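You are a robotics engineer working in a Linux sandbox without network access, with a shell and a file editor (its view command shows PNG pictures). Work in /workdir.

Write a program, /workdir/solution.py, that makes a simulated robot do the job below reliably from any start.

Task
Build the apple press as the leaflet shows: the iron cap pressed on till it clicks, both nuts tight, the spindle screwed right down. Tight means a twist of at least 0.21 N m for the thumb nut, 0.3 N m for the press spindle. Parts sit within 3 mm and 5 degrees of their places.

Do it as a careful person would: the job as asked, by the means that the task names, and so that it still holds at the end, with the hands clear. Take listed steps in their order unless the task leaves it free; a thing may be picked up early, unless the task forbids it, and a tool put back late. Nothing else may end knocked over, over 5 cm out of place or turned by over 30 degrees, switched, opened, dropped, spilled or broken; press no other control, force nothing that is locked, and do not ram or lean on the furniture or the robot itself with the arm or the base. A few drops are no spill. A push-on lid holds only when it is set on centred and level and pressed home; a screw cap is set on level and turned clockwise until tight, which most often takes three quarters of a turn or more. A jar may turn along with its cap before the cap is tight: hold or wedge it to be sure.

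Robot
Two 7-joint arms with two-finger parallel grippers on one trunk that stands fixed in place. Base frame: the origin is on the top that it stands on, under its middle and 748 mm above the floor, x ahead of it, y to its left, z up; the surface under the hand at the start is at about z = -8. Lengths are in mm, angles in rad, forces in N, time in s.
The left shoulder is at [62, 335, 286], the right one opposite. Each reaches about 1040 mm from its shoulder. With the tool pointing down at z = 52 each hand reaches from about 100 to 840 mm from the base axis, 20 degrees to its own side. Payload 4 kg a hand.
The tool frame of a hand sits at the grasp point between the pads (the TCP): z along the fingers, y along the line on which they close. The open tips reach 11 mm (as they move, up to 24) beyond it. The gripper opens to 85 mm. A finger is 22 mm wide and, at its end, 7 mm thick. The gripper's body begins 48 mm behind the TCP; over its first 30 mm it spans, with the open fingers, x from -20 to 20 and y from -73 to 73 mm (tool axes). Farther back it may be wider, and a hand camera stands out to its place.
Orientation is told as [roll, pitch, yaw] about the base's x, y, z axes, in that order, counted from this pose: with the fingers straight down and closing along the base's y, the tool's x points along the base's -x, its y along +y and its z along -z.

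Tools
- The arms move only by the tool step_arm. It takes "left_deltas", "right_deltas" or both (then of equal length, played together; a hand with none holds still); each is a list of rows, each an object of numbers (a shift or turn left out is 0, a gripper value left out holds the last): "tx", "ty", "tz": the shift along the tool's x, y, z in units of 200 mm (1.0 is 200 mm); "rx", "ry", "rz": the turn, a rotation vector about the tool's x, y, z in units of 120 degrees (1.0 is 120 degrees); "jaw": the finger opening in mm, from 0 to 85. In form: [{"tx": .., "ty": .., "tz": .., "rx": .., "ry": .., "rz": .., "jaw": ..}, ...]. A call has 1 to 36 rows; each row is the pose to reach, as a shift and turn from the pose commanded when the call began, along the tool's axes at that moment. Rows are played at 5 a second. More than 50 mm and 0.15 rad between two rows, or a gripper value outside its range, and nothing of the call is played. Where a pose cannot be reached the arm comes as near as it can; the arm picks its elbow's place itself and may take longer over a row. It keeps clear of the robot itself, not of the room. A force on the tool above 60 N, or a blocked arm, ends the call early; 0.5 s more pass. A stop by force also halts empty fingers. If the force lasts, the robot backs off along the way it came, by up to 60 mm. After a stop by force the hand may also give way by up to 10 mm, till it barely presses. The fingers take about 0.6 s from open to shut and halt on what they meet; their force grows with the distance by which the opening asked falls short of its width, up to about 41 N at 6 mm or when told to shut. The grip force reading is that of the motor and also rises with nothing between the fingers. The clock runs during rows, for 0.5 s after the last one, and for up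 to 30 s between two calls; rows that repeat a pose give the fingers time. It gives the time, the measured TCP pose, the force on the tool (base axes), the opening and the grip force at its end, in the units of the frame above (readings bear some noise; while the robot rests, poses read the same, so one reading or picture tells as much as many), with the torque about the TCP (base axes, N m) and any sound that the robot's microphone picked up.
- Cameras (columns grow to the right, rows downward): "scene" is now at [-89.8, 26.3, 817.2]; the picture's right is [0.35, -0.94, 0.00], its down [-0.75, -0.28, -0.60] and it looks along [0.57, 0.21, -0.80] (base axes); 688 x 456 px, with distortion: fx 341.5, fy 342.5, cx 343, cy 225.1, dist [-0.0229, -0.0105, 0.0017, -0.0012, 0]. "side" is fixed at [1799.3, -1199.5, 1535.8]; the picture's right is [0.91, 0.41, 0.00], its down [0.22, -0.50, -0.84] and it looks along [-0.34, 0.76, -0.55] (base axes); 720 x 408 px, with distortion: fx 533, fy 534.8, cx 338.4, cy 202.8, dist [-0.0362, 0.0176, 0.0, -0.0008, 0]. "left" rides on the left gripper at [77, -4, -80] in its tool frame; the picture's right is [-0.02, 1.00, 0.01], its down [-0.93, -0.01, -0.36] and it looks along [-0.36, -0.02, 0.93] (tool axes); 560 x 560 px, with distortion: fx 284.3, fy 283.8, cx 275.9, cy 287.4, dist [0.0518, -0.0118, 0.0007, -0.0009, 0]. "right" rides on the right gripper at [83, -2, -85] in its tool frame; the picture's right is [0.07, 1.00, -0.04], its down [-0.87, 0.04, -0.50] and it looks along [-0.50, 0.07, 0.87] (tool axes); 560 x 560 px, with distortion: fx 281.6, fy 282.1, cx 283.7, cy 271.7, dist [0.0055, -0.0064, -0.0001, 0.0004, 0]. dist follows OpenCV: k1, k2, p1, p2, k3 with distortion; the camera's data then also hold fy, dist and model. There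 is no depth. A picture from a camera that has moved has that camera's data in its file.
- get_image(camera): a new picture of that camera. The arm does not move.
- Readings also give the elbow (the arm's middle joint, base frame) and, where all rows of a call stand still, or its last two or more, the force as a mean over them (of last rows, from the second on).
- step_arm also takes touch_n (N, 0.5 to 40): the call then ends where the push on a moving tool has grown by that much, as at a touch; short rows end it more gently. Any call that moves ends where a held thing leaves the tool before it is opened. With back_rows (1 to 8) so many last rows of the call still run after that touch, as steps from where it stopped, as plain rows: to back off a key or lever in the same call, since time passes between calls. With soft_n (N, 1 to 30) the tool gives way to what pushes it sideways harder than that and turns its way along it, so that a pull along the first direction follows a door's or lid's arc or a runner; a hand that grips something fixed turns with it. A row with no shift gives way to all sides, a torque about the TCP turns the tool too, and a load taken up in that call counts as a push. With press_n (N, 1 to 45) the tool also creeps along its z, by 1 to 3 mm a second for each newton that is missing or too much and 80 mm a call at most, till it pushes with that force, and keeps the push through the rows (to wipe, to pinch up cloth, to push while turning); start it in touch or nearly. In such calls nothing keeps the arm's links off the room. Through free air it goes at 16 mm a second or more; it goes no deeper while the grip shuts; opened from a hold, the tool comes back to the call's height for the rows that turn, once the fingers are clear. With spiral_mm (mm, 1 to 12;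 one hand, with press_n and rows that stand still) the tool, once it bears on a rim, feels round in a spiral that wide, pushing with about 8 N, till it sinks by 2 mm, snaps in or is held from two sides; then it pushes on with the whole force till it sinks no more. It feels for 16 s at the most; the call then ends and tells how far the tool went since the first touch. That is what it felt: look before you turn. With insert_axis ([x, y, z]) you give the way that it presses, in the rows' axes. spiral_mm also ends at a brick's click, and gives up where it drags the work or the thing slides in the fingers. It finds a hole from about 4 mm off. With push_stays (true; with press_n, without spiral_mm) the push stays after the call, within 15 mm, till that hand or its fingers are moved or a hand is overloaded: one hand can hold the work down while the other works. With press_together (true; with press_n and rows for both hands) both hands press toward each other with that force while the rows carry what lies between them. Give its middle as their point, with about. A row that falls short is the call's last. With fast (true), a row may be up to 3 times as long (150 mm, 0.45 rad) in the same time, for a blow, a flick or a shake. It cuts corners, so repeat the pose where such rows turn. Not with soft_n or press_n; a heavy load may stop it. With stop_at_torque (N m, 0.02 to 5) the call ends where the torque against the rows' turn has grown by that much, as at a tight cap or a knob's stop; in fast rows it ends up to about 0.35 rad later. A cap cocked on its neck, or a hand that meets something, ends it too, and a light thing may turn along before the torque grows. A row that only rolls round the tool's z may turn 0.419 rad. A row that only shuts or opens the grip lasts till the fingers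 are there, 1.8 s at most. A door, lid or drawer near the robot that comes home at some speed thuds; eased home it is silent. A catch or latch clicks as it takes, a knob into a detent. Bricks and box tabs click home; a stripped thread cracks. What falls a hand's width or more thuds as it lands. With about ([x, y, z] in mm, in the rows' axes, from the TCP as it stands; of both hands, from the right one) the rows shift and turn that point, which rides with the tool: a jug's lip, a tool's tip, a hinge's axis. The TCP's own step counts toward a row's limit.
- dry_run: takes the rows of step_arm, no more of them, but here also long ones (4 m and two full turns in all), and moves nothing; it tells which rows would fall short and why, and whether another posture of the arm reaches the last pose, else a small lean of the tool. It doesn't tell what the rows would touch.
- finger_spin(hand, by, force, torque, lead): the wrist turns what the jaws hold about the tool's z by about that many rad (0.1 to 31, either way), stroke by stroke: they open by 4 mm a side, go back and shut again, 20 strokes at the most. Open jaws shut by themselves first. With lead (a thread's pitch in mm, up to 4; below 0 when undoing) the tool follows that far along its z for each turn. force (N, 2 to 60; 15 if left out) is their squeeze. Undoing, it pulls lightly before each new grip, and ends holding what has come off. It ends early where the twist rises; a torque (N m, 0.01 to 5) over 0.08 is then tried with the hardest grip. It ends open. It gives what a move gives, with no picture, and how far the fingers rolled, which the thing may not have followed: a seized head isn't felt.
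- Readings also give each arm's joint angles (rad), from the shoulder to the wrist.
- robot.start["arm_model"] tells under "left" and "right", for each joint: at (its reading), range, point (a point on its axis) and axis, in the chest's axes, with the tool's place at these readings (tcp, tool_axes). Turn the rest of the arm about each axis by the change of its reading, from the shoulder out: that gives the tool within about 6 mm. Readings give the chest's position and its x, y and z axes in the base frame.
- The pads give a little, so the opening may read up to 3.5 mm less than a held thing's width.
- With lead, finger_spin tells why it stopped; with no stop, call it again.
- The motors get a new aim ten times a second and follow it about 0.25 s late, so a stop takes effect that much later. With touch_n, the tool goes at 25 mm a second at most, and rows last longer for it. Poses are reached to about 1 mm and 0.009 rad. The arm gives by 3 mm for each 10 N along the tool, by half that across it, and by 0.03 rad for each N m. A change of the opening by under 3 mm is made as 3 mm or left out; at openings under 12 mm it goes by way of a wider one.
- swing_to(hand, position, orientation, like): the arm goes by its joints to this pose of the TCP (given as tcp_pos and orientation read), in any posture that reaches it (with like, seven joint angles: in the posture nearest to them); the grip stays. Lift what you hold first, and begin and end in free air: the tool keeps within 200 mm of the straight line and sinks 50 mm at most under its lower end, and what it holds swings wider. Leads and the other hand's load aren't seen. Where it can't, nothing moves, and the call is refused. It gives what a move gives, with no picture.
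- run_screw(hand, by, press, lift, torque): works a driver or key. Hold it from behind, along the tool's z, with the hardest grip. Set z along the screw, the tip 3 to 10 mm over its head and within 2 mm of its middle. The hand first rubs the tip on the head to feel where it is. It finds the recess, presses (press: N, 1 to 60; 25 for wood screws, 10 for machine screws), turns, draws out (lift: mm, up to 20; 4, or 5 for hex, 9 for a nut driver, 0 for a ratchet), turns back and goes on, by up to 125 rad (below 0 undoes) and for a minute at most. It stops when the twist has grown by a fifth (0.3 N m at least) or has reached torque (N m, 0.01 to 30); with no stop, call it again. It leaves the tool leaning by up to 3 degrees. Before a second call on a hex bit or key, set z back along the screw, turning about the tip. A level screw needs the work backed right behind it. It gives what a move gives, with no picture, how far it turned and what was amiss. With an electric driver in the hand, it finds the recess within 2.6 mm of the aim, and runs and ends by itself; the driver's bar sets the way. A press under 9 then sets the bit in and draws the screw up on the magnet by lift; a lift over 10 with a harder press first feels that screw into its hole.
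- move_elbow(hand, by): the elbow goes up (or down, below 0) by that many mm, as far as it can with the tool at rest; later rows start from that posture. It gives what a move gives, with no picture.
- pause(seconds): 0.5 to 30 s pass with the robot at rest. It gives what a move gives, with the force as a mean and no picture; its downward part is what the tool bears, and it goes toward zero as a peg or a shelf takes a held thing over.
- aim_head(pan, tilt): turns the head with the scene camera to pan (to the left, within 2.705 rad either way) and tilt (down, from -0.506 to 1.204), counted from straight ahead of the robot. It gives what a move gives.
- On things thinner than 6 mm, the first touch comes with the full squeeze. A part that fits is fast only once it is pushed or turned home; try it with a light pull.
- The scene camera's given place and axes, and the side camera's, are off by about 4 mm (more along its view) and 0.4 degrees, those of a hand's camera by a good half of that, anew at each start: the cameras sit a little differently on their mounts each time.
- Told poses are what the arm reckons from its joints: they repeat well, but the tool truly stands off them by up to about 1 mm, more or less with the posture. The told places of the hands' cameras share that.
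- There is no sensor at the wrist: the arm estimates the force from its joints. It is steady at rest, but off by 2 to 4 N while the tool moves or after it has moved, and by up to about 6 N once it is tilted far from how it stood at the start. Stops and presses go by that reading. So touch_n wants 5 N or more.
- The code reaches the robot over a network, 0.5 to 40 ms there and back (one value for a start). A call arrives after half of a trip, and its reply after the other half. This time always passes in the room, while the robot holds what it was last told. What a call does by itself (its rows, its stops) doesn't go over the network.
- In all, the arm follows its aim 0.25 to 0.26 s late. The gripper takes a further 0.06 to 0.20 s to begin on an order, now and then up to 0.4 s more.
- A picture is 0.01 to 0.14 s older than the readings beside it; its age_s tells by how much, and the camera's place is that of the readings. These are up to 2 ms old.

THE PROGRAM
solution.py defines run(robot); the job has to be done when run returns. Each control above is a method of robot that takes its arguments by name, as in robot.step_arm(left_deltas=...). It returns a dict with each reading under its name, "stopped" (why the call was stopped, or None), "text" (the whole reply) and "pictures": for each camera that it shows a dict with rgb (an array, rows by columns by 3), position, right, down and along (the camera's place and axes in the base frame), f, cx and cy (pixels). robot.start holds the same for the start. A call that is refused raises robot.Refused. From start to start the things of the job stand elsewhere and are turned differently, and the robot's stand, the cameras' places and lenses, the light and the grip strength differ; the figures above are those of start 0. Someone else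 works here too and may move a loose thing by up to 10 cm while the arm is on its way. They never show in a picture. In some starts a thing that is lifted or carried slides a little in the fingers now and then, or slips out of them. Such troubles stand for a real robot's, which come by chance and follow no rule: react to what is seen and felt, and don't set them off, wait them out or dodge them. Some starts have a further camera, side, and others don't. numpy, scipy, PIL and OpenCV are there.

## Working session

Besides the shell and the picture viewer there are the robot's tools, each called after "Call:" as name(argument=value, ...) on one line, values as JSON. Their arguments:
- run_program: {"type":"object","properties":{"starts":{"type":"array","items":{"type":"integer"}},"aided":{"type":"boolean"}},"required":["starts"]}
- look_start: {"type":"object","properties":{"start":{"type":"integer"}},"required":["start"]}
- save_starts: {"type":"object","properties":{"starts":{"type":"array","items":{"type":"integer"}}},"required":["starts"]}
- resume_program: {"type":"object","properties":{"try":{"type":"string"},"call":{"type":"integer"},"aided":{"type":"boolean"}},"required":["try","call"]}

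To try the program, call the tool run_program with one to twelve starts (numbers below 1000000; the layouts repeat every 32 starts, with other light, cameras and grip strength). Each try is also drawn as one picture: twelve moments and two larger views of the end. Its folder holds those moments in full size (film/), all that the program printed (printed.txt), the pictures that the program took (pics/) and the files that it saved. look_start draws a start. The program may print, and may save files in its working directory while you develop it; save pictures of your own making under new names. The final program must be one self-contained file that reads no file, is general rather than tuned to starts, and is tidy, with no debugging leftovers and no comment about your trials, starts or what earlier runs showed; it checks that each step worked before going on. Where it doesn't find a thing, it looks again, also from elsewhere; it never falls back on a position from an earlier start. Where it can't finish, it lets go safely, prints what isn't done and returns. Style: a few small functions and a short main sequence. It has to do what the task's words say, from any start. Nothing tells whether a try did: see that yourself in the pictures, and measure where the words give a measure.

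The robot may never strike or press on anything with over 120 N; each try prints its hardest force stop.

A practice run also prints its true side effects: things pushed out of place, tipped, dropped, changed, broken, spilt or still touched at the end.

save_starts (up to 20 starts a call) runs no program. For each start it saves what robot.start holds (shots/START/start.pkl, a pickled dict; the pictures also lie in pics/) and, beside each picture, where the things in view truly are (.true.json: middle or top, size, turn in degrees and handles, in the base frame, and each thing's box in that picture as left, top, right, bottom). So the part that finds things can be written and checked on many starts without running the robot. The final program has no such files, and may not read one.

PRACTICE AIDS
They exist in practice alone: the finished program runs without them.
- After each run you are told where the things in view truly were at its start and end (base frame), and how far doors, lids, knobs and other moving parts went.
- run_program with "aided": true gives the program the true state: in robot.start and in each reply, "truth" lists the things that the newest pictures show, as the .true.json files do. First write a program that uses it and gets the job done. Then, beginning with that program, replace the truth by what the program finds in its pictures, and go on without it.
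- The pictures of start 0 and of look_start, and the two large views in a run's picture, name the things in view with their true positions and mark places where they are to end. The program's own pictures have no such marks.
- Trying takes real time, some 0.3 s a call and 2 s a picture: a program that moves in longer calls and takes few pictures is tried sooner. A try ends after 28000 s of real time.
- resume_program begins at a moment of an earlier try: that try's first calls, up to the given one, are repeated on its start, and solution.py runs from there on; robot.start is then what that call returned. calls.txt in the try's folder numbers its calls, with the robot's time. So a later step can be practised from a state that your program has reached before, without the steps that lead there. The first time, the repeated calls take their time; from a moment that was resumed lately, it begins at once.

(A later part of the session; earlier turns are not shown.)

```bash
cd /workdir && cat src/c_vision.py src/d_arm.py
```

```text
# ---------------------------------------------------------------- fitting models to pictures

class View:
    """An undistorted picture with its camera's pose and the hand that blocks a part of it."""

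    def __init__(self, picture, mount_error=np.eye(4), hand=None):
        self.focal = np.array([picture["f"], picture.get("fy", picture["f"])])
        self.centre = np.array([picture["cx"], picture["cy"]])
        self.size = np.array(picture["rgb"].shape[1::-1])
        lens = np.r_[np.c_[np.diag(self.focal), self.centre], [Z]]
        maps = cv2.initUndistortRectifyMap(lens, np.array(picture.get("dist", [0.0] * 5)), None, lens,
                                           tuple(self.size), cv2.CV_32FC1)
        image = cv2.remap(picture["rgb"].astype(np.float32), *maps, cv2.INTER_CUBIC, borderMode=cv2.BORDER_REPLICATE)
        self.image = cv2.GaussianBlur(image, (0, 0), 0.7)
        self.pose = frame(picture["position"], picture["along"], picture["right"]) @ mount_error
        self.hand = hand and Shape(hand.poses[:12], hand.half[:12] + 1.5, hand.bore[:12], hand.edges)

    @property
    def eye(self):
        return self.pose[:3, 3]

    def pixels(self, points):
        p = (points - self.eye) @ self.pose[:3, :3]
        return self.centre + self.focal * p[..., :2] / np.maximum(p[..., 2:], 1e-3)

    def shows(self, points, *blockers):
        pixels = self.pixels(points)
        shown = ((pixels > 10) & (pixels < self.size - 11)).all(1)
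        for shape in (self.hand, *blockers):
            if shape is not None and shown.any():
                shown[shown] = ~shape.hides(points[shown], self.eye)
        return shown

    def edges_of(self, shape, blockers=None):
        edges = shape.outline(self.eye)
        return edges[self.shows(edges[:, :3], shape, blockers)]


def sample(image, pixels, how=cv2.INTER_LINEAR):
    return cv2.remap(image, pixels.astype(np.float32), None, how, borderMode=cv2.BORDER_REPLICATE)


def grain(image, blur):
    """Per pixel, the direction of the edges nearby as a complex number of twice their angle, 0 to 1 long."""
    gx, gy = (cv2.Scharr(image, -1, *order, scale=1 / 32) for order in ((1, 0), (0, 1)))
    xx, yy, xy = ((a * b).sum(2) for a, b in ((gx, gx), (gy, gy), (gx, gy)))
    field = np.dstack([yy - xx, -2 * xy]) / (xx + yy + 30)[..., None]
    return cv2.GaussianBlur(field, (0, 0), blur)


def edge_matches(view, edges, reach):
    """For each edge point: the pixels that it moves across its edge per mm, and the picture's edges there."""
    points = edges[:, :3]
    pixels = view.pixels(points)
    along = unit(view.pixels(points + edges[:, 3:] * 0.1) - pixels)
    across = along[:, ::-1] * (1, -1)
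    slopes = np.stack([((view.pixels(points + axis * 0.1) - pixels) * across).sum(1) * 10 for axis in (X, Y, Z)], 1)
    steps = np.arange(-reach - 1, reach + 1.1, 0.5)
    probes = pixels[:, None] + across[:, None] * steps[:, None]
    left, middle, right = (sample(view.image, probes + along[:, None] * k, cv2.INTER_CUBIC) for k in (-1, 0, 1))
    profile = (left + middle + right) / 3
    rise, skew = norm(profile[:, 2:] - profile[:, :-2], axis=2), norm(right - left, axis=2)[:, 2:-2] / 2
    before, peak, after = rise[:, :-2], rise[:, 1:-1], rise[:, 2:]
    offsets = steps[2:-2] + (0.25 * (after - before) / np.maximum(2 * peak - before - after, 1e-6)).clip(-1, 1)
    strength = ((peak > before) & (peak >= after)) * peak ** 2 / (peak ** 2 + 8 * skew ** 2 + 30)
    return slopes, offsets, strength


def best_step(slopes, offsets, strength, so_far, reach):
    """The change of the unknowns, in units of their spread, that lays the model's edges on the picture's."""
    step = np.zeros(slopes.shape[1])
    for blur in np.geomspace(reach / 2, reach / 4, 8):
        weight = strength * np.exp(-0.5 * ((offsets - (slopes @ step)[:, None]) / blur) ** 2)
        weight /= (weight.sum(1, keepdims=True) + 0.3) * 4 * blur ** 2
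        step = np.linalg.solve(slopes.T @ (slopes * weight.sum(1)[:, None]) + np.eye(len(step)),
                               slopes.T @ (weight * offsets).sum(1) - so_far)
    return step


def twist_slopes(slopes, points, pivot):
    """The slopes for a shift along and a turn about the pivot's axes."""
    return np.hstack([slopes @ pivot[:3, :3], np.cross(points - pivot[:3, 3], slopes) @ pivot[:3, :3]])


def about(pivot, step):
    return pivot @ nudged(np.eye(4), step) @ inv(pivot)


def fit(shape, pose, views, spread, blockers=None, pivot=None, reaches=(5, 3, 2)):
    """The pose near this one that suits the views best; spread tells how far it may be off at the pivot."""
    pivot = shift(*pose[:3, 3]) if pivot is None else pivot
    spread, so_far = np.asarray(spread, float), np.zeros(6)
    for reach in reaches:
        placed, rows = shape.at(about(pivot, so_far * spread) @ pose), []
        for view in views:
            edges = view.edges_of(placed, blockers)
            if len(edges):
                slopes, offsets, strength = edge_matches(view, edges, reach)
                rows.append((twist_slopes(slopes, edges[:, :3], pivot) * spread, offsets, strength))
        if rows:
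            so_far += best_step(*map(np.vstack, zip(*rows)), so_far, reach)
    return about(pivot, so_far * spread) @ pose


def support(shape, views, blockers=None):
    """The share of the shape's visible edge points that the views bear out, and their number."""
    found = [np.zeros(0)]
    for view in views:
        edges = view.edges_of(shape, blockers)
        if len(edges):
            slopes, offsets, strength = edge_matches(view, edges, 3)
            slack = np.hypot(0.7, 0.5 * norm(slopes, axis=1))[:, None]
            found.append((strength * np.exp(-0.5 * (offsets / slack) ** 2)).max(1))
    found = np.concatenate(found)
    return found.sum() / (len(found) + 5), len(found)


def calibrate(pose, size, views, doubt, reaches=(8, 6, 4, 3, 2, 2)):
    """Fits the press's pose and size with the error of the camera's mount; doubt is in mm, across and upward."""
    across, upward = doubt
    spread = np.r_[across, across, upward, 0, 0, across / 200, across / 400, 2, 2, 4, 0.005, 0.005, 0.005]
    so_far, error = np.zeros(13), np.eye(4)
    for reach in reaches:
        rows = []
        for view in views:
            edges = view.edges_of(PRESS.at(pose, size))
            slopes, offsets, strength = edge_matches(view, edges, reach)
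            points = edges[:, :3]
            slopes = np.c_[twist_slopes(slopes, points, shift(*pose[:3, 3])),
                           (slopes * (points - pose[:3, 3])).sum(1), -twist_slopes(slopes, points, view.pose)]
            rows.append((slopes * spread, offsets, strength))
        step = best_step(*map(np.vstack, zip(*rows)), so_far, reach)
        so_far += step
        step *= spread
        pose, size, change = nudged(pose, step), size * (1 + step[6]), nudged(np.eye(4), step[7:])
        error = error @ change
        for view in views:
            view.pose = view.pose @ change
    return pose, size, error


def plane_grid(area, half, cell):
    xs, ys = (np.arange(-h, h + 0.1, cell) for h in half)
    return carry(area, np.dstack([*np.meshgrid(xs, ys), np.zeros((len(ys), len(xs)))]))


def grain_on(grid, views):
    """The edge directions that the views agree on in the plane of the grid."""
    total, count = 0, 0
    for view in views:
        coarse = grid[::4, ::4]
        shown = view.shows(coarse.reshape(-1, 3)).reshape(coarse.shape[:2]).astype(np.float32)
        shown = cv2.resize(shown, grid.shape[1::-1])[..., None]
        total = total + grain(sample(view.image, view.pixels(grid)), 0.8) * shown
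        count = count + shown
    return total / (count + 0.7)


def candidates(shape, views, area, half, headings, most, cell=1.5):
    """The scores and poses in the area where the shape's outline from above shows best in the views."""
    above = 1e5 * Z + (3, 2, 0)
    edges = shape.outline(above)
    edges = edges[~shape.hides(edges[:, :3], above) & (np.abs(edges[:, 5]) < 0.5)]
    covered = (norm(edges[:, None, :2] - edges[:, :2], axis=2) < 1) & (edges[:, None, 2] < edges[:, 2] - 1)
    edges = edges[~covered.any(1)]
    levels = np.round((edges[:, 2] - edges[:, 2].max()) / 10)
    grid = plane_grid(area, half, cell)
    fields = {level: grain_on(grid + Z * edges[levels == level, 2].mean(), views) for level in np.unique(levels)}
    radius = int(norm(edges[:, :2], axis=1).max() / cell) + 2
    scores = np.zeros((len(headings), *grid.shape[:2]), np.float32)
    for score, heading in zip(scores, headings):
        for level, field in fields.items():
            turned = carry_edges(turn(Z * heading), edges[levels == level])
            columns, rows = (np.round(turned[:, :2] / cell).astype(int) + radius).T
            angles = 2 * np.arctan2(turned[:, 4], turned[:, 3])
            for channel, weights in enumerate((np.cos(angles), np.sin(angles))):
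                kernel = np.zeros((2 * radius + 1,) * 2, np.float32)
                np.add.at(kernel, (rows, columns), weights / len(edges))
                score += cv2.filter2D(field[..., channel], -1, kernel, borderType=cv2.BORDER_CONSTANT)
    best = scores.max(0)
    peaks = np.argwhere(best == cv2.dilate(best, np.ones((7, 7), np.uint8)))
    peaks = peaks[np.argsort(-best[tuple(peaks.T)])[:most]]
    return [(best[r, c], frame(grid[r, c], Z, area[:3, 0]) @ turn(Z * headings[scores[:, r, c].argmax()]))
            for r, c in peaks]


def greenest_spot(views):
    """Where the views show the most of the press's dark green over the table."""
    grid = plane_grid(shift(500, 0, 40), (400, 650), 5)
    total = 0
    for view in views:
        shown = view.shows(grid.reshape(-1, 3)).reshape(grid.shape[:2])
        red, green, blue = np.log(sample(view.image, view.pixels(grid)).clip(0) + 8).transpose(2, 0, 1)
        total = total + np.minimum(green - red + 0.05, blue - red + 0.2).clip(0, 0.3) * (green > blue) * shown
    total = cv2.blur(total, (25, 25))
    return grid[np.unravel_index(total.argmax(), total.shape)]


# ---------------------------------------------------------------- arms

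UPPER_ARM, FOREARM, HAND = 421.0, 314.4, 309.6


class Arm:
    """One arm.  A stance is its wrist's radius, bearing and height, the tool's axis and the wrist's roll."""

    def __init__(self, robot, side):
        self.robot, self.side = robot, side
        joints = robot.start["arm_model"][side]["point"]
        self.shoulder = np.r_[joints[0][:2], joints[1][2]] + robot.start["chest position"]
        self.mount_error, self.calibrated = np.eye(4), False
        self.note(robot.start)
        self.jaw = min(self.opening, 85)
        self.mount = inv(self.pose) @ View(robot.start["pictures"][side]).pose

    def note(self, reply):
        read = {name: np.array(reply[f"{self.side}_{name}"])
                for name in ("tcp_pos", "orientation", "force", "torque", "opening", "elbow")}
        self.pose = shift(*read["tcp_pos"])
        self.pose[:3, :3] = Rotation.from_euler("xyz", read["orientation"]).as_matrix() * (-1, 1, -1)
        self.force, self.torque, self.elbow = read["force"], read["torque"], read["elbow"]
        self.opening, self.reply = float(read["opening"]), reply
        return reply

    def rows(self, poses):
        steps = (between(np.eye(4), inv(self.pose) @ pose) / np.repeat([200, 120 * DEG], 3) for pose in poses)
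        return [dict(zip(("tx", "ty", "tz", "rx", "ry", "rz"), step.tolist()), jaw=float(self.jaw)) for step in steps]

    def play(self, poses, **options):
        for first in range(0, len(poses), 36):
            rows = self.rows(poses[first:first + 36])
            if self.note(self.robot.step_arm(**{f"{self.side}_deltas": rows}, **options))["stopped"]:
                break
        return self.reply

    def slide(self, goal, pace=20.0, **options):
        """Moves straight to the goal, by pace mm a row."""
        step = between(self.pose, goal)
        count = int(max(norm(step[:3]), 330 * norm(step[3:])) / pace) + 1
        return self.play([nudged(self.pose, step * (k + 1) / count) for k in range(count)], **options)

    def lift(self, height, pace=20.0, **options):
        return self.slide(shift(z=height) @ self.pose, pace, **options)

    def creep(self, hold, place, heights):
        """Brings what it holds down toward the place in steps, each of which makes up for what it was off by."""
        self.slide(shift(z=heights[0]) @ place @ inv(hold))
        for height in heights[1:]:
            off = between(self.pose @ hold, shift(z=height) @ place)
            self.slide(nudged(self.pose @ hold, off * (0.7, 0.7, 1, 0, 0, 0.7)) @ inv(hold))

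    def set_jaw(self, opening):
        self.jaw = np.clip(opening, 0, 85)
        self.play([self.pose])

    def press(self, force, rows=4, **options):
        """Bears straight down with this force."""
        return self.play([self.pose] * rows, press_n=force, **options)

    def view(self):
        picture = self.robot.get_image(camera=self.side)["pictures"][self.side]
        return View(picture, self.mount_error, hand_shape(self.opening).at(self.pose))

    def elbow_for(self, wrist):
        span = norm(wrist - self.shoulder)
        ahead = unit(wrist - self.shoulder)
        along = (UPPER_ARM ** 2 - FOREARM ** 2 + span ** 2) / (2 * span)
        return self.shoulder + ahead * along + unit(Z - ahead * ahead[2]) * np.sqrt(max(UPPER_ARM ** 2 - along ** 2, 0))

    def unrolled(self, wrist, axis):
        """The tool's pose with the last joint in the middle of its range."""
        return frame(wrist + HAND * axis, axis, wrist - self.elbow_for(wrist))

    def stance(self, pose):
        axis = pose[:3, 2]
        wrist = pose[:3, 3] - HAND * axis
        x, y = (wrist - self.shoulder)[:2]
        rolled = pose[:3, 0] @ self.unrolled(wrist, axis)[:3, :3]
        bearing = np.arctan2(y, x)
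        return np.r_[np.hypot(x, y), bearing, wrist[2], axis @ turn(Z * bearing)[:3, :3],
                     np.arctan2(rolled[1], rolled[0])]

    def pose_at(self, stance):
        swung = turn(Z * stance[1])[:3, :3]
        wrist = self.shoulder * (1, 1, 0) + swung[:, 0] * stance[0] + Z * stance[2]
        return self.unrolled(wrist, swung @ unit(stance[3:6])) @ turn(Z * stance[6])

    def leeway(self, stance):
        """About how many mm the stance is from the end of the arm's reach; below 0 beyond it."""
        wrist = self.shoulder * (1, 1, 0) + (stance[0], 0, stance[2])
        span, forearm, axis = norm(wrist - self.shoulder), unit(wrist - self.elbow_for(wrist)), unit(stance[3:6])
        bend, hinge = np.arccos(np.clip(forearm @ axis, -1, 1)), unit(np.cross(forearm, axis))
        return min(728 - span, span - 265, stance[0] - 190,
                   200 * min(2.0 - bend, bend - 0.3, hinge[1] + 0.3, 2.9 - abs(stance[6])))

    def reaches(self, pose):
        return self.leeway(self.stance(pose)) > 0

    def clearance(self, pose, body, room):
        """How near the body at this pose, or the arm behind it, comes to the room."""
        wrist = carry(pose, -HAND * Z)
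        elbow = self.elbow_for(wrist)
        links = np.vstack([np.linspace(self.shoulder, elbow, 16)[4:], np.linspace(elbow, wrist, 10)])
        return min(gap(body.at(pose), room), room.distance(links).min() - 45)

    def raised(self, stance, height):
        """The stance with the TCP at least this high, drawn in or out as far as the reach asks."""
        stance = stance + np.eye(7)[2] * max(0, height - self.pose_at(stance)[2, 3])
        while self.leeway(stance) < 0 and abs(stance[0] - 380) > 10:
            stance[0] += 10 * np.sign(380 - stance[0])
        return stance

    def leg(self, a, b, pace):
        """Stances from a to b, in steps that move no point of the hand by much more than pace."""
        turned = abs(b[1] - a[1]) + abs(b[6] - a[6]) + 2 * norm(b[3:6] - a[3:6])
        length = norm((b - a)[:3] * (1, max(a[0], b[0]), 1)) + 130 * turned
        return np.linspace(a, b, int(length / pace) + 2)

    def leg_is_free(self, a, b, body, room, need):
        stances, k = self.leg(a, b, 4), 0
        while k < len(stances):
            clear = self.clearance(self.pose_at(stances[k]), body, room)
            if clear < need or self.leeway(stances[k]) < min(self.leeway(a), self.leeway(b), 0) - 4:
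                return False
            k += max(2, int((clear - need / 2) / 4))
        return True

    def route(self, goal, body, room):
        """The corners of a free way up, across and down to the goal."""
        ends = self.stance(self.pose), self.stance(goal)
        needs = [min(14, 0.6 * clear, clear - 1) for clear in (self.clearance(p, body, room) for p in (self.pose, goal))]
        lowest = min(self.pose[2, 3], goal[2, 3])
        for across, height in itertools.product((18, 6), np.arange(lowest, max(lowest + 1, 470), 25)):
            up, down = (self.raised(end, height) for end in ends)
            legs = (up, down, across), (ends[0], up, needs[0]), (down, ends[1], needs[1])
            if all(self.leg_is_free(a, b, body, room, need) for a, b, need in legs):
                return [ends[0], up, down, ends[1]]
        raise Failed("no free way for the arm")

    def follow(self, corners):
        poses = [self.pose]
        for a, b in zip(corners, corners[1:]):
            if not np.allclose(a, b):
                fine = [self.pose_at(stance) for stance in self.leg(a, b, 2)]
                for pose in fine:
                    step, left = between(poses[-1], pose), norm(pose[:3, 3] - fine[-1][:3, 3])
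                    if norm(step[:3]) > min(44, 12 + left) or norm(step[3:]) > 0.125:
                        poses.append(pose)
                poses.append(fine[-1])
        self.play(poses[1:])

    def raise_elbow(self):
        sag = self.elbow_for(carry(self.pose, -HAND * Z))[2] - self.elbow[2]
        if sag > 15:
            self.note(self.robot.move_elbow(hand=self.side, by=float(sag)))



    def straighten(self):
        """Goes up into a posture with the elbow on top and the wrist in the middle of its range."""
        if self.pose[2, 3] < 370:
            self.lift(370 - self.pose[2, 3], 40)
        bearing = self.stance(self.pose)[1]
        pose = self.pose_at(np.r_[400, bearing, 700, -Z, 0])
        angles = Rotation.from_matrix(pose[:3, :3] * (-1, 1, -1)).as_euler("xyz")
        like = [float(-np.sign(self.shoulder[1]) * bearing), 0.3, 0, 1.3, 0, 1.5, 0]
        self.note(self.robot.swing_to(hand=self.side, position=pose[:3, 3].tolist(), orientation=angles.tolist(),
                                      like=like))
```

```bash
cd /workdir && cat src/e1_bench.py src/e2_search.py src/f_handling.py
```

```text
# ---------------------------------------------------------------- the bench

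class Part:
    def __init__(self, kind, pose, size):
        self.kind, self.pose, self.shape = kind, pose, SHAPES[kind].at(np.eye(4), size)
        self.built_in = False


class Bench:
    """What is known of the press and its parts, and the arms that work among them, one at a time."""

    def __init__(self, robot):
        self.robot = robot
        self.arms = [Arm(robot, side) for side in ("left", "right")]
        self.press, self.size = None, 1.0
        self.parts, self.views = [], []
        self.held, self.hold = None, None

    def spot(self, x=0.0, y=0.0, z=0.0):
        """The pose of a place given in the press's frame at size 1."""
        return self.press @ shift(*np.multiply((x, y, z), self.size))

    def things(self, without=None):
        fixed = join(PRESS, HOLDERS, STAND.at(STAND_PLACE)).at(self.press, self.size)
        return join(fixed, *(p.shape.at(p.pose) for p in self.parts if p not in (without, self.held)))

    def has_room(self, part, pose, margin):
        """Whether the part at this pose keeps this far from the press and from the other parts."""
        others = join(PRESS.at(self.press, self.size), *(p.shape.at(p.pose) for p in self.parts if p is not part))
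        shape = part.shape.at(pose)
        return gap(shape, others, abs(margin) + 1) > margin and np.median(others.distance(core(shape))) > 1

    def ground(self):
        return join(BOARD, TABLE).at(self.press, self.size)

    def surroundings(self):
        """The arms' feet, and the space behind the board, where the leaflet leans."""
        feet = [tube(55, 0, 270).at(shift(*arm.shoulder[:2])) for arm in self.arms]
        slope = box((100, 1000, 290), (-50, -380, 145)).at(shift(-180) @ turn(Y * -25 * DEG))
        return join(*feet, join(slope, box((150, 1000, 262), (-375, -380, 131))).at(self.press))

    def room(self):
        if self.press is None:
            return box((3000, 3000, 420))
        return join(self.surroundings(), self.ground(), self.things())

    def body(self, arm):
        hand = hand_shape(max(arm.opening, arm.jaw))
        return join(hand, self.held.shape.at(self.hold)) if self.held and arm is self.arm else hand

    def travel(self, goal, arm=None):
        arm = arm or self.arm
        for _ in range(3):
            arm.raise_elbow()
            arm.follow(arm.route(goal, self.body(arm), self.room()))
            off = between(arm.pose, goal)
            if norm(off[:3]) < 4 and norm(off[3:]) < 0.03:
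                return
            print("travel off", off.round(2), arm.reply["stopped"], [k for k in arm.reply["text"].split("\n") if "reach" in k])
        raise Failed("the arm did not get there")

    def park(self, arm):
        self.travel(arm.pose_at(np.r_[370, np.sign(arm.shoulder[1]) * 1.15, 650, -Z, arm.stance(arm.pose)[6]]), arm)

    def use(self, arm):
        if arm is not self.arm:
            self.park(self.arm)
            self.arm = arm
        if not arm.calibrated:
            arm.calibrated = True
            views = self.circle_press()
            arm.mount_error = calibrate(self.press, self.size, views, (0.2, 0.1))[2]

    def viewpoint(self, arm, target, eye):
        """A free pose in reach from which the arm's camera sees the target, and how far it is from the eye."""
        body, room, roll = self.body(arm), self.room(), arm.stance(arm.pose)[6]
        easy = arm.shoulder + unit((eye - arm.shoulder) * (1, 1, 0)) * 420 + 60 * Z
        for share in np.arange(0, 1.01, 0.1):
            place, options = eye + (easy - eye) * share, []
            for spin, nod in itertools.product(np.arange(0, 2 * PI, PI / 8), (0, -0.3)):
                pose = frame(place, target - place, Y) @ turn(Z * spin) @ turn(X * nod) @ inv(arm.mount)
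                stance = arm.stance(pose)
                if arm.leeway(stance) > 0:
                    options.append((np.arccos(-pose[2, 2]) + 0.1 * abs(stance[6] - roll) - nod, pose))
            for _, pose in sorted(options, key=lambda option: option[0]):
                if arm.clearance(pose, body, room) > 20:
                    return pose, norm(place - eye)
        return None, np.inf

    def look(self, target, eye, any_arm=False):
        options = [(*self.viewpoint(arm, target, eye), arm) for arm in (self.arms if any_arm else [self.arm])]
        pose, _, arm = min(options, key=lambda option: option[1] + 120 * (option[2] is not self.arm))
        if pose is None:
            raise Failed("no place to look from")
        self.use(arm)
        self.travel(pose)
        return arm.view()

    def circle_press(self):
        sights = [((20, 110, 30), (-90, 90, 300)), ((20, -110, 30), (-90, -90, 320)), ((30, 0, 30), (20, -60, 380)),
                  ((40, -100, 30), (150, -90, 300)), ((40, 100, 30), (150, 90, 260))]
        return [self.look(self.spot(*target)[:3, 3], self.spot(*eye)[:3, 3]) for target, eye in sights]

    def touch(self, point, force=6):
        """Sets the shut fingers down on a point between the posts, and returns the height at which they bear."""
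        arm, tips = self.arm, shift(z=tip_reach(0))
        goal = max((frame(point, -Z, side * self.press[:3, 0]) @ inv(tips) for side in (1, -1)),
                   key=lambda pose: arm.leeway(arm.stance(pose)))
        arm.jaw = 0
        self.travel(shift(z=15) @ goal)
        arm.slide(shift(z=-12) @ goal, 3, touch_n=6)
        arm.press(force, 6)
        return (arm.pose @ tips)[2, 3]

    def find_press(self):
        spot = greenest_spot([View(self.robot.start["pictures"][name]) for name in ("scene", "left", "right")])
        self.arms[1].straighten()
        self.park(self.arms[1])
        self.arm.straighten()
        self.arm.calibrated = True
        views = [self.look(spot, spot + offset) for offset in ((60, 60, 340), (-60, 60, 340))]
        found = []
        for height in (-3, 6, 15):
            for _, pose in candidates(PRESS.at(np.eye(4), 0.97), views, shift(*spot[:2], height), (200, 200),
                                      np.arange(0, 2 * PI, 3 * DEG), 1):
                trial = [copy.copy(view) for view in views]
                pose, size, _ = calibrate(pose, 0.97, trial, (20, 10), (6, 4, 3, 2))
                found.append((support(PRESS.at(pose, size), trial)[0], pose, size))
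        _, self.press, self.size = max(found, key=lambda f: f[0])
        self.views = views + self.circle_press()
        self.press, self.size, first = calibrate(self.press, self.size, self.views, (20, 10))
        floor = self.spot(z=FLOOR)[:3, 3]
        log("found", _, "seen at", self.press[2, 3])
        self.press[2, 3] += self.touch(floor) - floor[2]
        self.arm.lift(30)
        self.press, self.size, second = calibrate(self.press, self.size, self.views, (20, 0.01))
        self.arm.mount_error = first @ second

    def look_round(self):
        sights = [((-30, 300), (-80, 260, 330)), ((40, 380), (60, 420, 300)), ((100, 240), (140, 240, 300))]
        return [self.look(self.spot(x, side * y)[:3, 3], self.spot(u, side * v, w)[:3, 3], any_arm=True)
                for side in (1, -1) for (x, y), (u, v, w) in sights[::side]]


# ---------------------------------------------------------------- finding the loose parts

def resting(shape, rotvec):
    """The pose of the shape when it is turned so and lies on the plane z = 0 with its middle over the origin."""
    points = carry(turn(rotvec), shape.edges[:, :3])
    return shift(*-(points.min(0) + points.max(0))[:2] / 2, -points[:, 2].min()) @ turn(rotvec)


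def core(shape):
    """Points inside the shape's first solid."""
    a = np.linspace(0, 2 * PI, 16, endpoint=False)
    half = (shape.half[0] + max(shape.bore[0], 0) * (X + Y)) / 2
    return carry(shape.poses[0], np.c_[np.cos(a), np.sin(a), np.cos(3 * a + 0.5)] * half)


def tints(view, points):
    """Brightness, red over green and green over blue at the points, as logarithms; nan where they don't show."""
    red, green, blue = np.log(sample(view.image, view.pixels(points)[None])[0].clip(0) + 40).T
    return np.where(view.shows(points)[:, None], np.c_[(red + green + blue) / 3, red - green, green - blue], np.nan)


class Search:
    """A search for parts in a set of views."""

    def __init__(self, bench, views):
        self.bench, self.views = bench, views
        board = plane_grid(bench.spot(34), (150, 370), 20).reshape(-1, 3)
        self.board = np.nanmedian(np.vstack([tints(view, board) for view in views]), 0)

    def likeness(self, part, poses):
        """For each pose, how well the colour there suits the part, from 0 to 1."""
        points = np.vstack([carry(pose, core(part.shape)) for pose in poses])
        seen = np.hstack([tints(view, points).reshape(len(poses), -1, 3) for view in self.views])
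        off = np.ma.median(np.ma.masked_invalid(seen), 1).filled(99) - self.board - TINTS[part.kind]
        return 1 / (1 + (norm(off / (0.6, 0.25, 0.33), axis=1)) ** 3)

    def settled(self, shape, spot):
        """The spot, tilted and lowered as the board's edge under the shape asks."""
        points = shape.at(spot).edges[:, :3]
        points[:, 2] = self.bench.press[2, 3] - 1
        off_board = BOARD.at(self.bench.press, self.bench.size).distance(points) > 0
        terms = np.c_[points[:, :2] - spot[:2, 3], np.ones(len(points))]
        x, y, z = np.linalg.lstsq(terms, -BOARD_THICKNESS * off_board, rcond=None)[0]
        return nudged(spot, np.r_[0, 0, z + self.bench.press[2, 3] - spot[2, 3], y, -x, 0])

    def refined(self, part, pose, things):
        middle = (pose @ part.shape.poses[0])[:3, 3]
        views = sorted((v for v in self.views if v.shows(middle[None])[0]), key=lambda v: norm(v.eye - middle))[:6]
        pose = fit(part.shape, pose, views, (3, 3, 3, 0.1, 0.1, 0.1), things, shift(*middle), (7, 4, 2))
        return support(part.shape.at(pose), views, things)[0] * self.likeness(part, [pose])[0], pose

    def guesses(self, part, rotvec, drop, most):
        bench, rest = self.bench, resting(part.shape, rotvec)
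        shape = part.shape.at(rest)
        sweep = 2 * PI if any(rotvec) else PI if part.kind in OBLONG else 0.01
        headings = np.arange(0, sweep, 3 / norm(shape.edges[:, :2], axis=1).max())
        scores, spots = zip(*candidates(shape, self.views, bench.spot(34, 0, -drop), (290, 560), headings, 300))
        order = np.argsort(-np.multiply(scores, self.likeness(part, [spot @ rest for spot in spots])))
        clear = bench.surroundings().distance([spot[:3, 3] + 25 * Z for spot in spots]) > 10
        poses = (self.settled(shape, spots[k]) @ rest for k in order if clear[k])
        return list(itertools.islice((pose for pose in poses if bench.has_room(part, pose, -4)), most))

    def add(self, kind, count, rests):
        """Adds up to so many parts of this kind to the bench, and returns how many are still missing."""
        bench, probe = self.bench, Part(kind, np.eye(4), self.bench.size)
        things, found = bench.things(), []
        for rotvec, drop in rests:
            found += [self.refined(probe, pose, things) for pose in self.guesses(probe, rotvec, drop, 2 * count + 3)]
        found = sorted(found, key=lambda f: -f[0])[:2 * count + 1]
        found += [self.refined(probe, pose, things) for _, pose in found]
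        for a in np.arange(12) * 2.4:
            pose = max(found, key=lambda f: f[0])[1]
            lean = about(shift(*(pose @ probe.shape.poses[0])[:3, 3]), np.r_[0, 0, 0, np.cos(a), np.sin(a), 0] / 9)
            found.append(self.refined(probe, lean @ pose, things))
        self.found = found
        for score, pose in sorted(found, key=lambda f: -f[0]):
            if count and score > 0.3 and bench.has_room(probe, pose, -2):
                bench.parts.append(Part(kind, pose, bench.size))
                count -= 1
        return count


# ---------------------------------------------------------------- picking and placing

Seat = namedtuple("Seat", "pose lead")      # lead: how far over its place a part begins to engage
Move = namedtuple("Move", "arm grip seat")


def slant(pose):
    return np.arccos(np.clip(-pose[2, 2], -1, 1))


def plan(bench, part, start, seats):
    """The best way to take the part from start to one of the seats in one grip, if there is any."""
    things, ground, known = join(bench.surroundings(), bench.things(part)), bench.ground(), {}
    seats = [Seat(seat.pose @ turn(Z * heading), seat.lead)
             for seat in seats for heading in (FACES if part.kind in OBLONG else ROUND)]

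    def trouble(arm, grip, tool):
        leeway = min(arm.leeway(arm.stance(shift(z=z) @ tool)) for z in (0, 45))
        if leeway < 0 or gap(hand_shape(grip.width).at(tool), ground, 3) < 1.2:
            return np.inf
        clear = arm.clearance(tool, hand_shape(grip.free), things)
        return 10 / (leeway + 15) + 3 / (clear + 1.5) if clear > 0 else np.inf

    def cost(arm, grip, pose):
        tool = pose @ grip.pose
        key = arm, grip.width, *tool.round(2).ravel()
        if key not in known:
            known[key] = trouble(arm, grip, tool)
        return known[key]

    ways = [(g.cost + slant(start @ g.pose) + slant(g.pose), g) for g in grips(part.kind, bench.size)
            if max(slant(start @ g.pose), slant(g.pose)) < 1.4]
    least, best = np.inf, None
    for awkward, grip in sorted(ways, key=lambda way: way[0]):
        for arm in bench.arms:
            total = awkward + 0.25 * (arm is not bench.arm) + 0.5 * (not arm.calibrated)
            if total < least and total + cost(arm, grip, start) < least:
                seat = min(seats, key=lambda seat: cost(arm, grip, seat.pose))
                total += cost(arm, grip, start) + cost(arm, grip, seat.pose)
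                if total < least and gap(hand_shape(grip.width + 3).at(grip.pose), part.shape, 3) > 0.5:
                    least, best = total, Move(arm, grip, seat)
    return best


def pick(bench, part, move):
    arm, grip = move.arm, move.grip
    bench.use(arm)
    arm.jaw = grip.free
    bench.travel(shift(z=45) @ part.pose @ grip.pose)
    view, others = arm.view(), bench.things(part)
    before = part.pose
    part.pose = fit(part.shape, part.pose, [view], (2, 2, 0.2, 0.005, 0.005, 0.05), others, reaches=(8, 4, 2))
    log("pregrasp", vec(inv(before) @ part.pose), support(part.shape.at(part.pose), [view], others))
    goal = part.pose @ grip.pose
    arm.slide(shift(z=24) @ goal)
    arm.slide(goal, touch_n=10)
    say(arm, "at", goal)
    arm.set_jaw(grip.shut)
    say(arm, "shut %.1f" % grip.width, goal)
    bench.held, bench.hold = part, inv(grip.pose)
    arm.lift(25, 9)


def sight(bench):
    """Measures how the held part sits in the fingers, and returns how the press is displaced for this posture."""
    arm, part, view = bench.arm, bench.held, bench.arm.view()
    pose = fit(part.shape, arm.pose @ bench.hold, [view], (1, 0.3, 1, 0.003, 0.01, 0.005), bench.things(),
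               arm.pose @ shift(z=14), (3, 2))
    log("hold", vec(inv(arm.pose @ bench.hold) @ pose), support(part.shape.at(pose), [view], bench.things()))
    bench.hold = inv(arm.pose) @ pose
    blockers = join(part.shape.at(pose), *(p.shape.at(p.pose) for p in bench.parts if p.built_in))
    press = fit(PRESS.at(np.eye(4), bench.size), bench.press, [view], (0.7, 0.7, 0.4, 0, 0, 0.002), blockers,
                reaches=(3, 2))
    log("press", vec(inv(bench.press) @ press), support(PRESS.at(press, bench.size), [view], blockers))
    return press @ inv(bench.press)


def put(bench, seat):
    """Lowers the held part into the seat, and returns how far over it the part stays."""
    arm = bench.arm
    bench.travel(shift(z=seat.lead + 12) @ seat.pose @ inv(bench.hold))
    place = sight(bench) @ seat.pose

    def height():
        return (arm.pose @ bench.hold)[2, 3] - place[2, 3]

    arm.creep(bench.hold, place, seat.lead + np.array([8, 5, 2]))
    log("over", vec(inv(place) @ arm.pose @ bench.hold))
    arm.lift(-height() - 3, 3, touch_n=8)
    log("down", vec(inv(place) @ arm.pose @ bench.hold), arm.force, arm.reply["stopped"])
    if height() > {"hoop": 7, "cap": 12, "nut": 20, "spindle": 60}.get(bench.held.kind, 2.5):
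        arm.play([arm.pose] * 4, press_n=8, spiral_mm=4, insert_axis=(-arm.pose[2, :3]).tolist())
        say(arm, "spiral")
        log("down", vec(inv(place) @ arm.pose @ bench.hold))
    return height()


def release(bench, grip):
    arm, part = bench.arm, bench.held
    part.pose, bench.held = arm.pose @ bench.hold, None
    arm.set_jaw(grip.free)
    arm.lift(40)
```

```bash
cd /workdir && cat dev/hooks.py dev/x3.py dev/x5.py dev/mkstate.py dev/S.py dev/t10.py; head -c 1500 dev/state.py
```

```text
# ---- dev hooks
import pickle, time
np.set_printoptions(suppress=True, linewidth=170, precision=2)
def vec(p): return (between(np.eye(4), p) * [1, 1, 1, 57.3, 57.3, 57.3]).round(2)
NAMES = {"oak stave": "stave", "drain ring": "ring", "spout sieve": "sieve", "basket hoop": "hoop", "wooden plunger": "plunger", "cross beam": "beam", "iron cap": "cap"}
def truth_parts(things, size):
    out = []
    for t in things:
        if t["name"] in NAMES:
            out.append(Part(NAMES[t["name"]], shift(*t["centre"][:2], t["foot_top_z"][0]) @ turn(Z * t["yaw"] * DEG), size))
    return out
def extra(r): return [l for l in r["text"].split("\n") if not l.startswith(("left_", "right_", "chest", "head", "time", "left joints", "right joints"))]
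def say(arm, tag, goal=None):
    r = arm.reply
    print(f"{r['time_s']:6.1f} {tag}", "" if goal is None else (between(goal, arm.pose) * [1, 1, 1, 57.3, 57.3, 57.3]).round(2), "f", arm.force, "t", arm.torque, "o", arm.opening, r[arm.side + "_gripper_force"], extra(r))
def log(*a): print("      ", *[(round(float(x[0]), 2), x[1]) if isinstance(x, tuple) else x for x in a])
_init = View.__init__
def _keep(self, picture, mount_error=np.eye(4), hand=None):
    _init(self, picture, mount_error, hand); self.picture = picture
View.__init__ = _keep
def pack(v): return dict(picture=v.picture, pose=v.pose, hand=v.hand and vars(v.hand))
def seats(b):
    sock = lambda k: Seat(b.press @ turn(Z * k * PI / 5) @ shift(SOCKET * b.size, 0, FLOOR * b.size) @ turn(Z * PI / 2), 20)
    return [("sieve", Seat(b.spot(GROOVE, 0, FLOOR) @ turn(Z * PI / 2), 20)), ("ring", Seat(b.spot(z=FLOOR), 20)),
            *(("stave", sock(k)) for k in (5, 4, 6, 3, 7, 2, 8, 1, 9, 0)), ("hoop", Seat(b.spot(z=129), 14)),
            ("plunger", Seat(b.spot(z=37), 110)), ("cap", Seat(b.spot(z=144), 10))]
def save(b):
    print("STATE", repr(dict(press=b.press.round(5).tolist(), size=float(b.size), errors=[a.mount_error.round(5).tolist() for a in b.arms], parts=[(p.kind, p.pose.round(5).tolist(), p.built_in) for p in b.parts])), file=open("state.txt", "w"))
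def run(robot):
    b = Bench(robot)
    b.find_press()
    print(vec(b.press), b.size, vec(b.arm.mount_error))
    b.parts = truth_parts(robot.start["truth"], b.size)
    s = Search(b, b.views + b.look_round()); s.add("nut", 2, [(0 * X, 0)]); s.add("spindle", 1, [(X * 1.49, 10)])
    for kind, seat in seats(b):
        part = min((p for p in b.parts if p.kind == kind and not p.built_in), key=lambda p: norm(p.pose[:3, 3] - b.press[:3, 3]))
        t = time.process_time(); move = plan(b, part, part.pose, [seat])
        print("==", kind, move.arm.side, round(slant(move.grip.pose) / DEG), move.grip.cost, "cpu", round(time.process_time() - t, 1))
        pick(b, part, move); put(b, move.seat)
        release(b, move.grip); part.built_in = True
        v = b.arm.view(); part.pose = fit(part.shape, move.seat.pose, [v], (.7, .7, .5, .02, .02, .03), b.things(part))
        log("seated", vec(inv(move.seat.pose) @ part.pose), support(part.shape.at(part.pose), [v], b.things(part)))
    z = b.touch(b.spot(z=165)[:3, 3]); say(b.arm, f"touch {(z - b.press[2, 3]) / b.size}")
    for n in (15, 25, 35, 45):
        b.arm.press(n); say(b.arm, f"press {n} {(b.arm.pose[2, 3] - tip_reach(0) - b.press[2, 3]) / b.size}")
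    b.arm.lift(80); save(b)
def run(robot):
    b = restore(robot); a = b.arm
    for kind, seat in (("beam", Seat(b.spot(z=SHOULDER) @ turn(Z * PI / 2), 28)), ("nut", Seat(b.spot(0, POST, 188), 14))):
        part = min((p for p in b.parts if p.kind == kind and not p.built_in), key=lambda p: norm(p.pose[:3, 3] - b.press[:3, 3]))
        move = plan(b, part, part.pose, [seat])
        print("==", kind, move.arm.side, round(slant(move.grip.pose) / DEG), move.grip.cost)
        pick(b, part, move); put(b, move.seat)
        if kind == "nut": break
        release(b, move.grip); part.built_in = True
        v = b.arm.view(); part.pose = fit(part.shape, move.seat.pose, [v], (.7, .7, .5, .02, .02, .03), b.things(part))
        log("seated", vec(inv(move.seat.pose) @ part.pose), support(part.shape.at(part.pose), [v], b.things(part)))
    a.press(5); say(a, "press", move.seat.pose @ inv(b.hold)); a.view()
    part.pose = move.seat.pose; part.built_in = True; save(b)
    goal = move.seat.pose @ inv(b.hold)
    def roll(by, pace=.4, **o):
        n = int(abs(by) / pace) + 1
        for k in range(0, n, 36):
            a.note(robot.step_arm(left_deltas=[dict(rz=float(by * (j + 1) / n / (120 * DEG)), jaw=float(a.jaw)) for j in range(min(36, n - k))], **o))
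            if a.reply["stopped"]: break
    for k in range(12):
        z0 = a.pose[2, 3]
        roll(2.85 - a.stance(a.pose)[6], .17, press_n=3, stop_at_torque=0.25); say(a, f"stroke {a.stance(a.pose)[6]:.2f} {a.pose[2, 3] - z0:.1f}", goal)
        if a.reply["stopped"]: break
        end = frame((*goal[:2, 3], a.pose[2, 3]), -Z, a.pose[:3, 0])
        a.set_jaw(38); a.play([end @ turn(Z * r) for r in np.linspace(0, -11 * PI / 6, 43)[1:]]); a.set_jaw(0)
    a.view()
    for k in range(26):
        roll(0.04); print(round(a.stance(a.pose)[6], 3), a.torque[2], a.opening, a.force[2], *extra(a.reply), end=" | ")
    a.set_jaw(45); say(a, "open"); a.lift(20); a.view()
import sys,pickle
run=sys.argv[1]; n=int(run.split('start')[1]); d=pickle.load(open(f'/workdir/shots/{n%32}/start.pkl','rb'))
sys.path.insert(0,'/workdir/dev')
from S import *
b=Bench(FakeRobot(n))
print("STATE =",open(f'/workdir/runs/{run}/state.txt').read()[6:])
print("ARMS =",[(a.side,a.shoulder.tolist(),a.mount.tolist()) for a in b.arms])
print('''
def restore(robot):
    def init(self, robot, side):
        _, shoulder, mount = ARMS[side == "right"]
        self.robot, self.side, self.shoulder, self.mount = robot, side, np.array(shoulder), np.array(mount)
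        self.mount_error = np.array(STATE["errors"][side == "right"]); self.calibrated = not np.allclose(self.mount_error, np.eye(4))
        self.note(robot.start); self.jaw = 0 if robot.start[side + "_gripper_force"] > 20 else min(self.opening, 85)
    Arm.__init__ = init
    b = Bench(robot); b.press, b.size = np.array(STATE["press"]), STATE["size"]
    for k, p, built in STATE["parts"]:
        b.parts.append(Part(k, np.array(p), b.size)); b.parts[-1].built_in = built
    return b
def save(b):
    print("STATE", repr(dict(press=b.press.round(5).tolist(), size=float(b.size), errors=[a.mount_error.round(5).tolist() for a in b.arms], parts=[(p.kind, p.pose.round(5).tolist(), p.built_in) for p in b.parts])), file=open("state.txt", "w"))
''')
import glob,sys,time,pickle
sys.path.insert(0,'/workdir/dev')
for _f in sorted(glob.glob('/workdir/src/*.py')): exec(compile(open(_f).read(),_f,'exec'))
from geo import load
from mont import mont
from truth import truth,start
np.set_printoptions(suppress=True,linewidth=170,precision=2)
def overlay(view,shapes,size=300,blockers=None,pad=10,full=False):
    E=np.vstack([view.edges_of(s,blockers) for s in shapes]); uv=view.pixels(E[:,:3])
    if full or not len(uv): lo=np.zeros(2); k=size/view.size.max()
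    else: lo=uv.min(0)-pad; k=size/(uv.max(0)+pad-lo).max()
    im=cv2.warpAffine(np.clip(view.image[:,:,::-1],0,255).astype(np.uint8),np.array([[k,0,-k*lo[0]],[0,k,-k*lo[1]]]),(size,size),flags=cv2.INTER_CUBIC)
    for a in np.round((uv-lo)*k).astype(int):
        if k>1.5: cv2.circle(im,tuple(a),1,(255,0,0),-1)
        else: im[min(a[1],size-1),min(a[0],size-1)]=(255,60,0)
    return im
exec(open('/workdir/dev/hooks.py').read())
def unpack(d):
    v=View(d['picture']); v.pose=d['pose']; v.hand=d['hand'] and Shape(**d['hand']); return v
class FakeRobot:
    def __init__(s,n): s.start=start(n%32)
def bench_of(run):
    n=int(run.rstrip('/').split('start')[-1]); d=pickle.load(open(f'/workdir/runs/{run}/survey.pkl','rb'))
    b=Bench(FakeRobot(n)); b.press,b.size,b.views=d['press'],d['size'],[unpack(v) for v in d['views']]; b.n=n
    return b
from S import *
from multiprocessing import Pool
cv2.setNumThreads(1)
def one(r):
    b=bench_of(r); T=truth_parts(truth(b.n%32),b.size); S=Search(b,b.views); out=[r[4:]]; t=time.process_time(); ims=[]
    for kind in TINTS:
        n={'stave':10,'nut':2}.get(kind,1)
        rests=[(0*X,0)]+([(X*1.49,0),(X*1.49,10)] if kind=='spindle' else [(0*X,8)] if kind in('plunger','hoop','ring') else [])
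        miss=S.add(kind,n,rests); P=[p for p in b.parts if p.kind==kind]
        sc=[f[0] for f in S.found if any(f[1] is p.pose for p in P)]
        other=[f[0] for f in S.found if all(norm((f[1]-p.pose)[:3,3])>12 for p in P)]
        mid=lambda p:(lambda e:(e.min(0)+e.max(0))/2)(p.shape.edges[:,:3])
        err=max([min([norm((carry(q.pose,mid(q))-carry(p.pose,mid(p)))[:2]) for q in T if q.kind==kind] or [0]) for p in P] or [0])
        out.append(f"{kind[:3]} {min(sc or [0]):.2f}/{max(other or [0]):.2f}"+(f" ERR{err:.0f}" if err>2 else "")+(" MISS" if miss else ""))
        if kind in('spindle','sieve','plunger') and P:
            p=P[0]; v=min((v for v in b.views if v.shows(p.pose[None,:3,3])[0]),key=lambda v:norm(v.eye-p.pose[:3,3])); ims.append(overlay(v,[p.shape.at(p.pose)],170))
    pickle.dump([(p.kind,p.pose) for p in b.parts],open(f'../runs/{r}/parts.pkl','wb'))
    return ' '.join(out).replace('0.','.')+f' {time.process_time()-t:.0f}s',ims
runs=sys.argv[1:] or [r.split('/')[2] for r in sorted(glob.glob('../runs/01[01]_*/survey.pkl'))]
res=Pool(2).map(one,runs)
for r in res: print(r[0])
mont([i for r in res for i in r[1]],'../view/a.png',9)
STATE = {'press': [[0.99569, -0.09275, 0.0, 475.41309], [0.09275, 0.99569, 0.0, 262.22952], [0.0, 0.0, 1.0, 3.43928], [0.0, 0.0, 0.0, 1.0]], 'size': 0.9708958403757182, 'errors': [[[0.99999, 0.00436, -0.00146, 1.89553], [-0.00435, 0.99998, 0.00355, 1.97207], [0.00148, -0.00354, 0.99999, -1.40222], [0.0, 0.0, 0.0, 1.0]], [[1.0, 0.0, 0.0, 0.0], [0.0, 1.0, 0.0, 0.0], [0.0, 0.0, 1.0, 0.0], [0.0, 0.0, 0.0, 1.0]]], 'parts': [('stave', [[0.08908, 0.99602, -0.00397, 527.75549], [-0.99602, 0.08908, -0.00109, 267.12597], [-0.00073, 0.00406, 0.99999, 30.69967], [0.0, 0.0, 0.0, 1.0]], True), ('stave', [[0.92233, -0.3864, -0.00014, 495.97075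], [0.3864, 0.92233, -0.00312, 214.69469], [0.00133, 0.00283, 1.0, 30.72889], [0.0, 0.0, 0.0, 1.0]], True), ('stave', [[0.97611, 0.21726, -0.00091, 486.93374], [-0.21726, 0.97611, -0.00016, 313.37086], [0.00086, 0.00035, 1.0, 30.75595], [0.0, 0.0, 0.0, 1.0]], True), ('stave', [[0.91776, -0.39713, -0.00189, 454.68894], [0.39713, 0.91776, 0.00078, 310.32071], [0.00142, -0.00147, 1.0, 30.74201], [0.0, 0.0, 0.0, 1.0]], True), ('stave', [[0.09397, 0.99557, 7e-05, 423.30436], [-0.99557, 0.09397, 0.00132, 257.39082], [0.0013, -0.00019, 1.0, 30.74906], [0.0, 0.0, 0.0, 1.0]], True), ('stave', [[0.51465, -0.8574, -0.00034, 520.37406], [0.85739, 0.51465, -0.00303, 235.55999], [0.00277, 0.00126, 1.0, 30.80729], [0.0, 0.0, 0.0, 1.0]], True), ('stave', [[-0.6519, -0.7583, -0.00125, 514.89379], [0.7583, -0.65189, -0.00455, 296.82602], [0.00264, -0.00391, 0.99999, 30.
```

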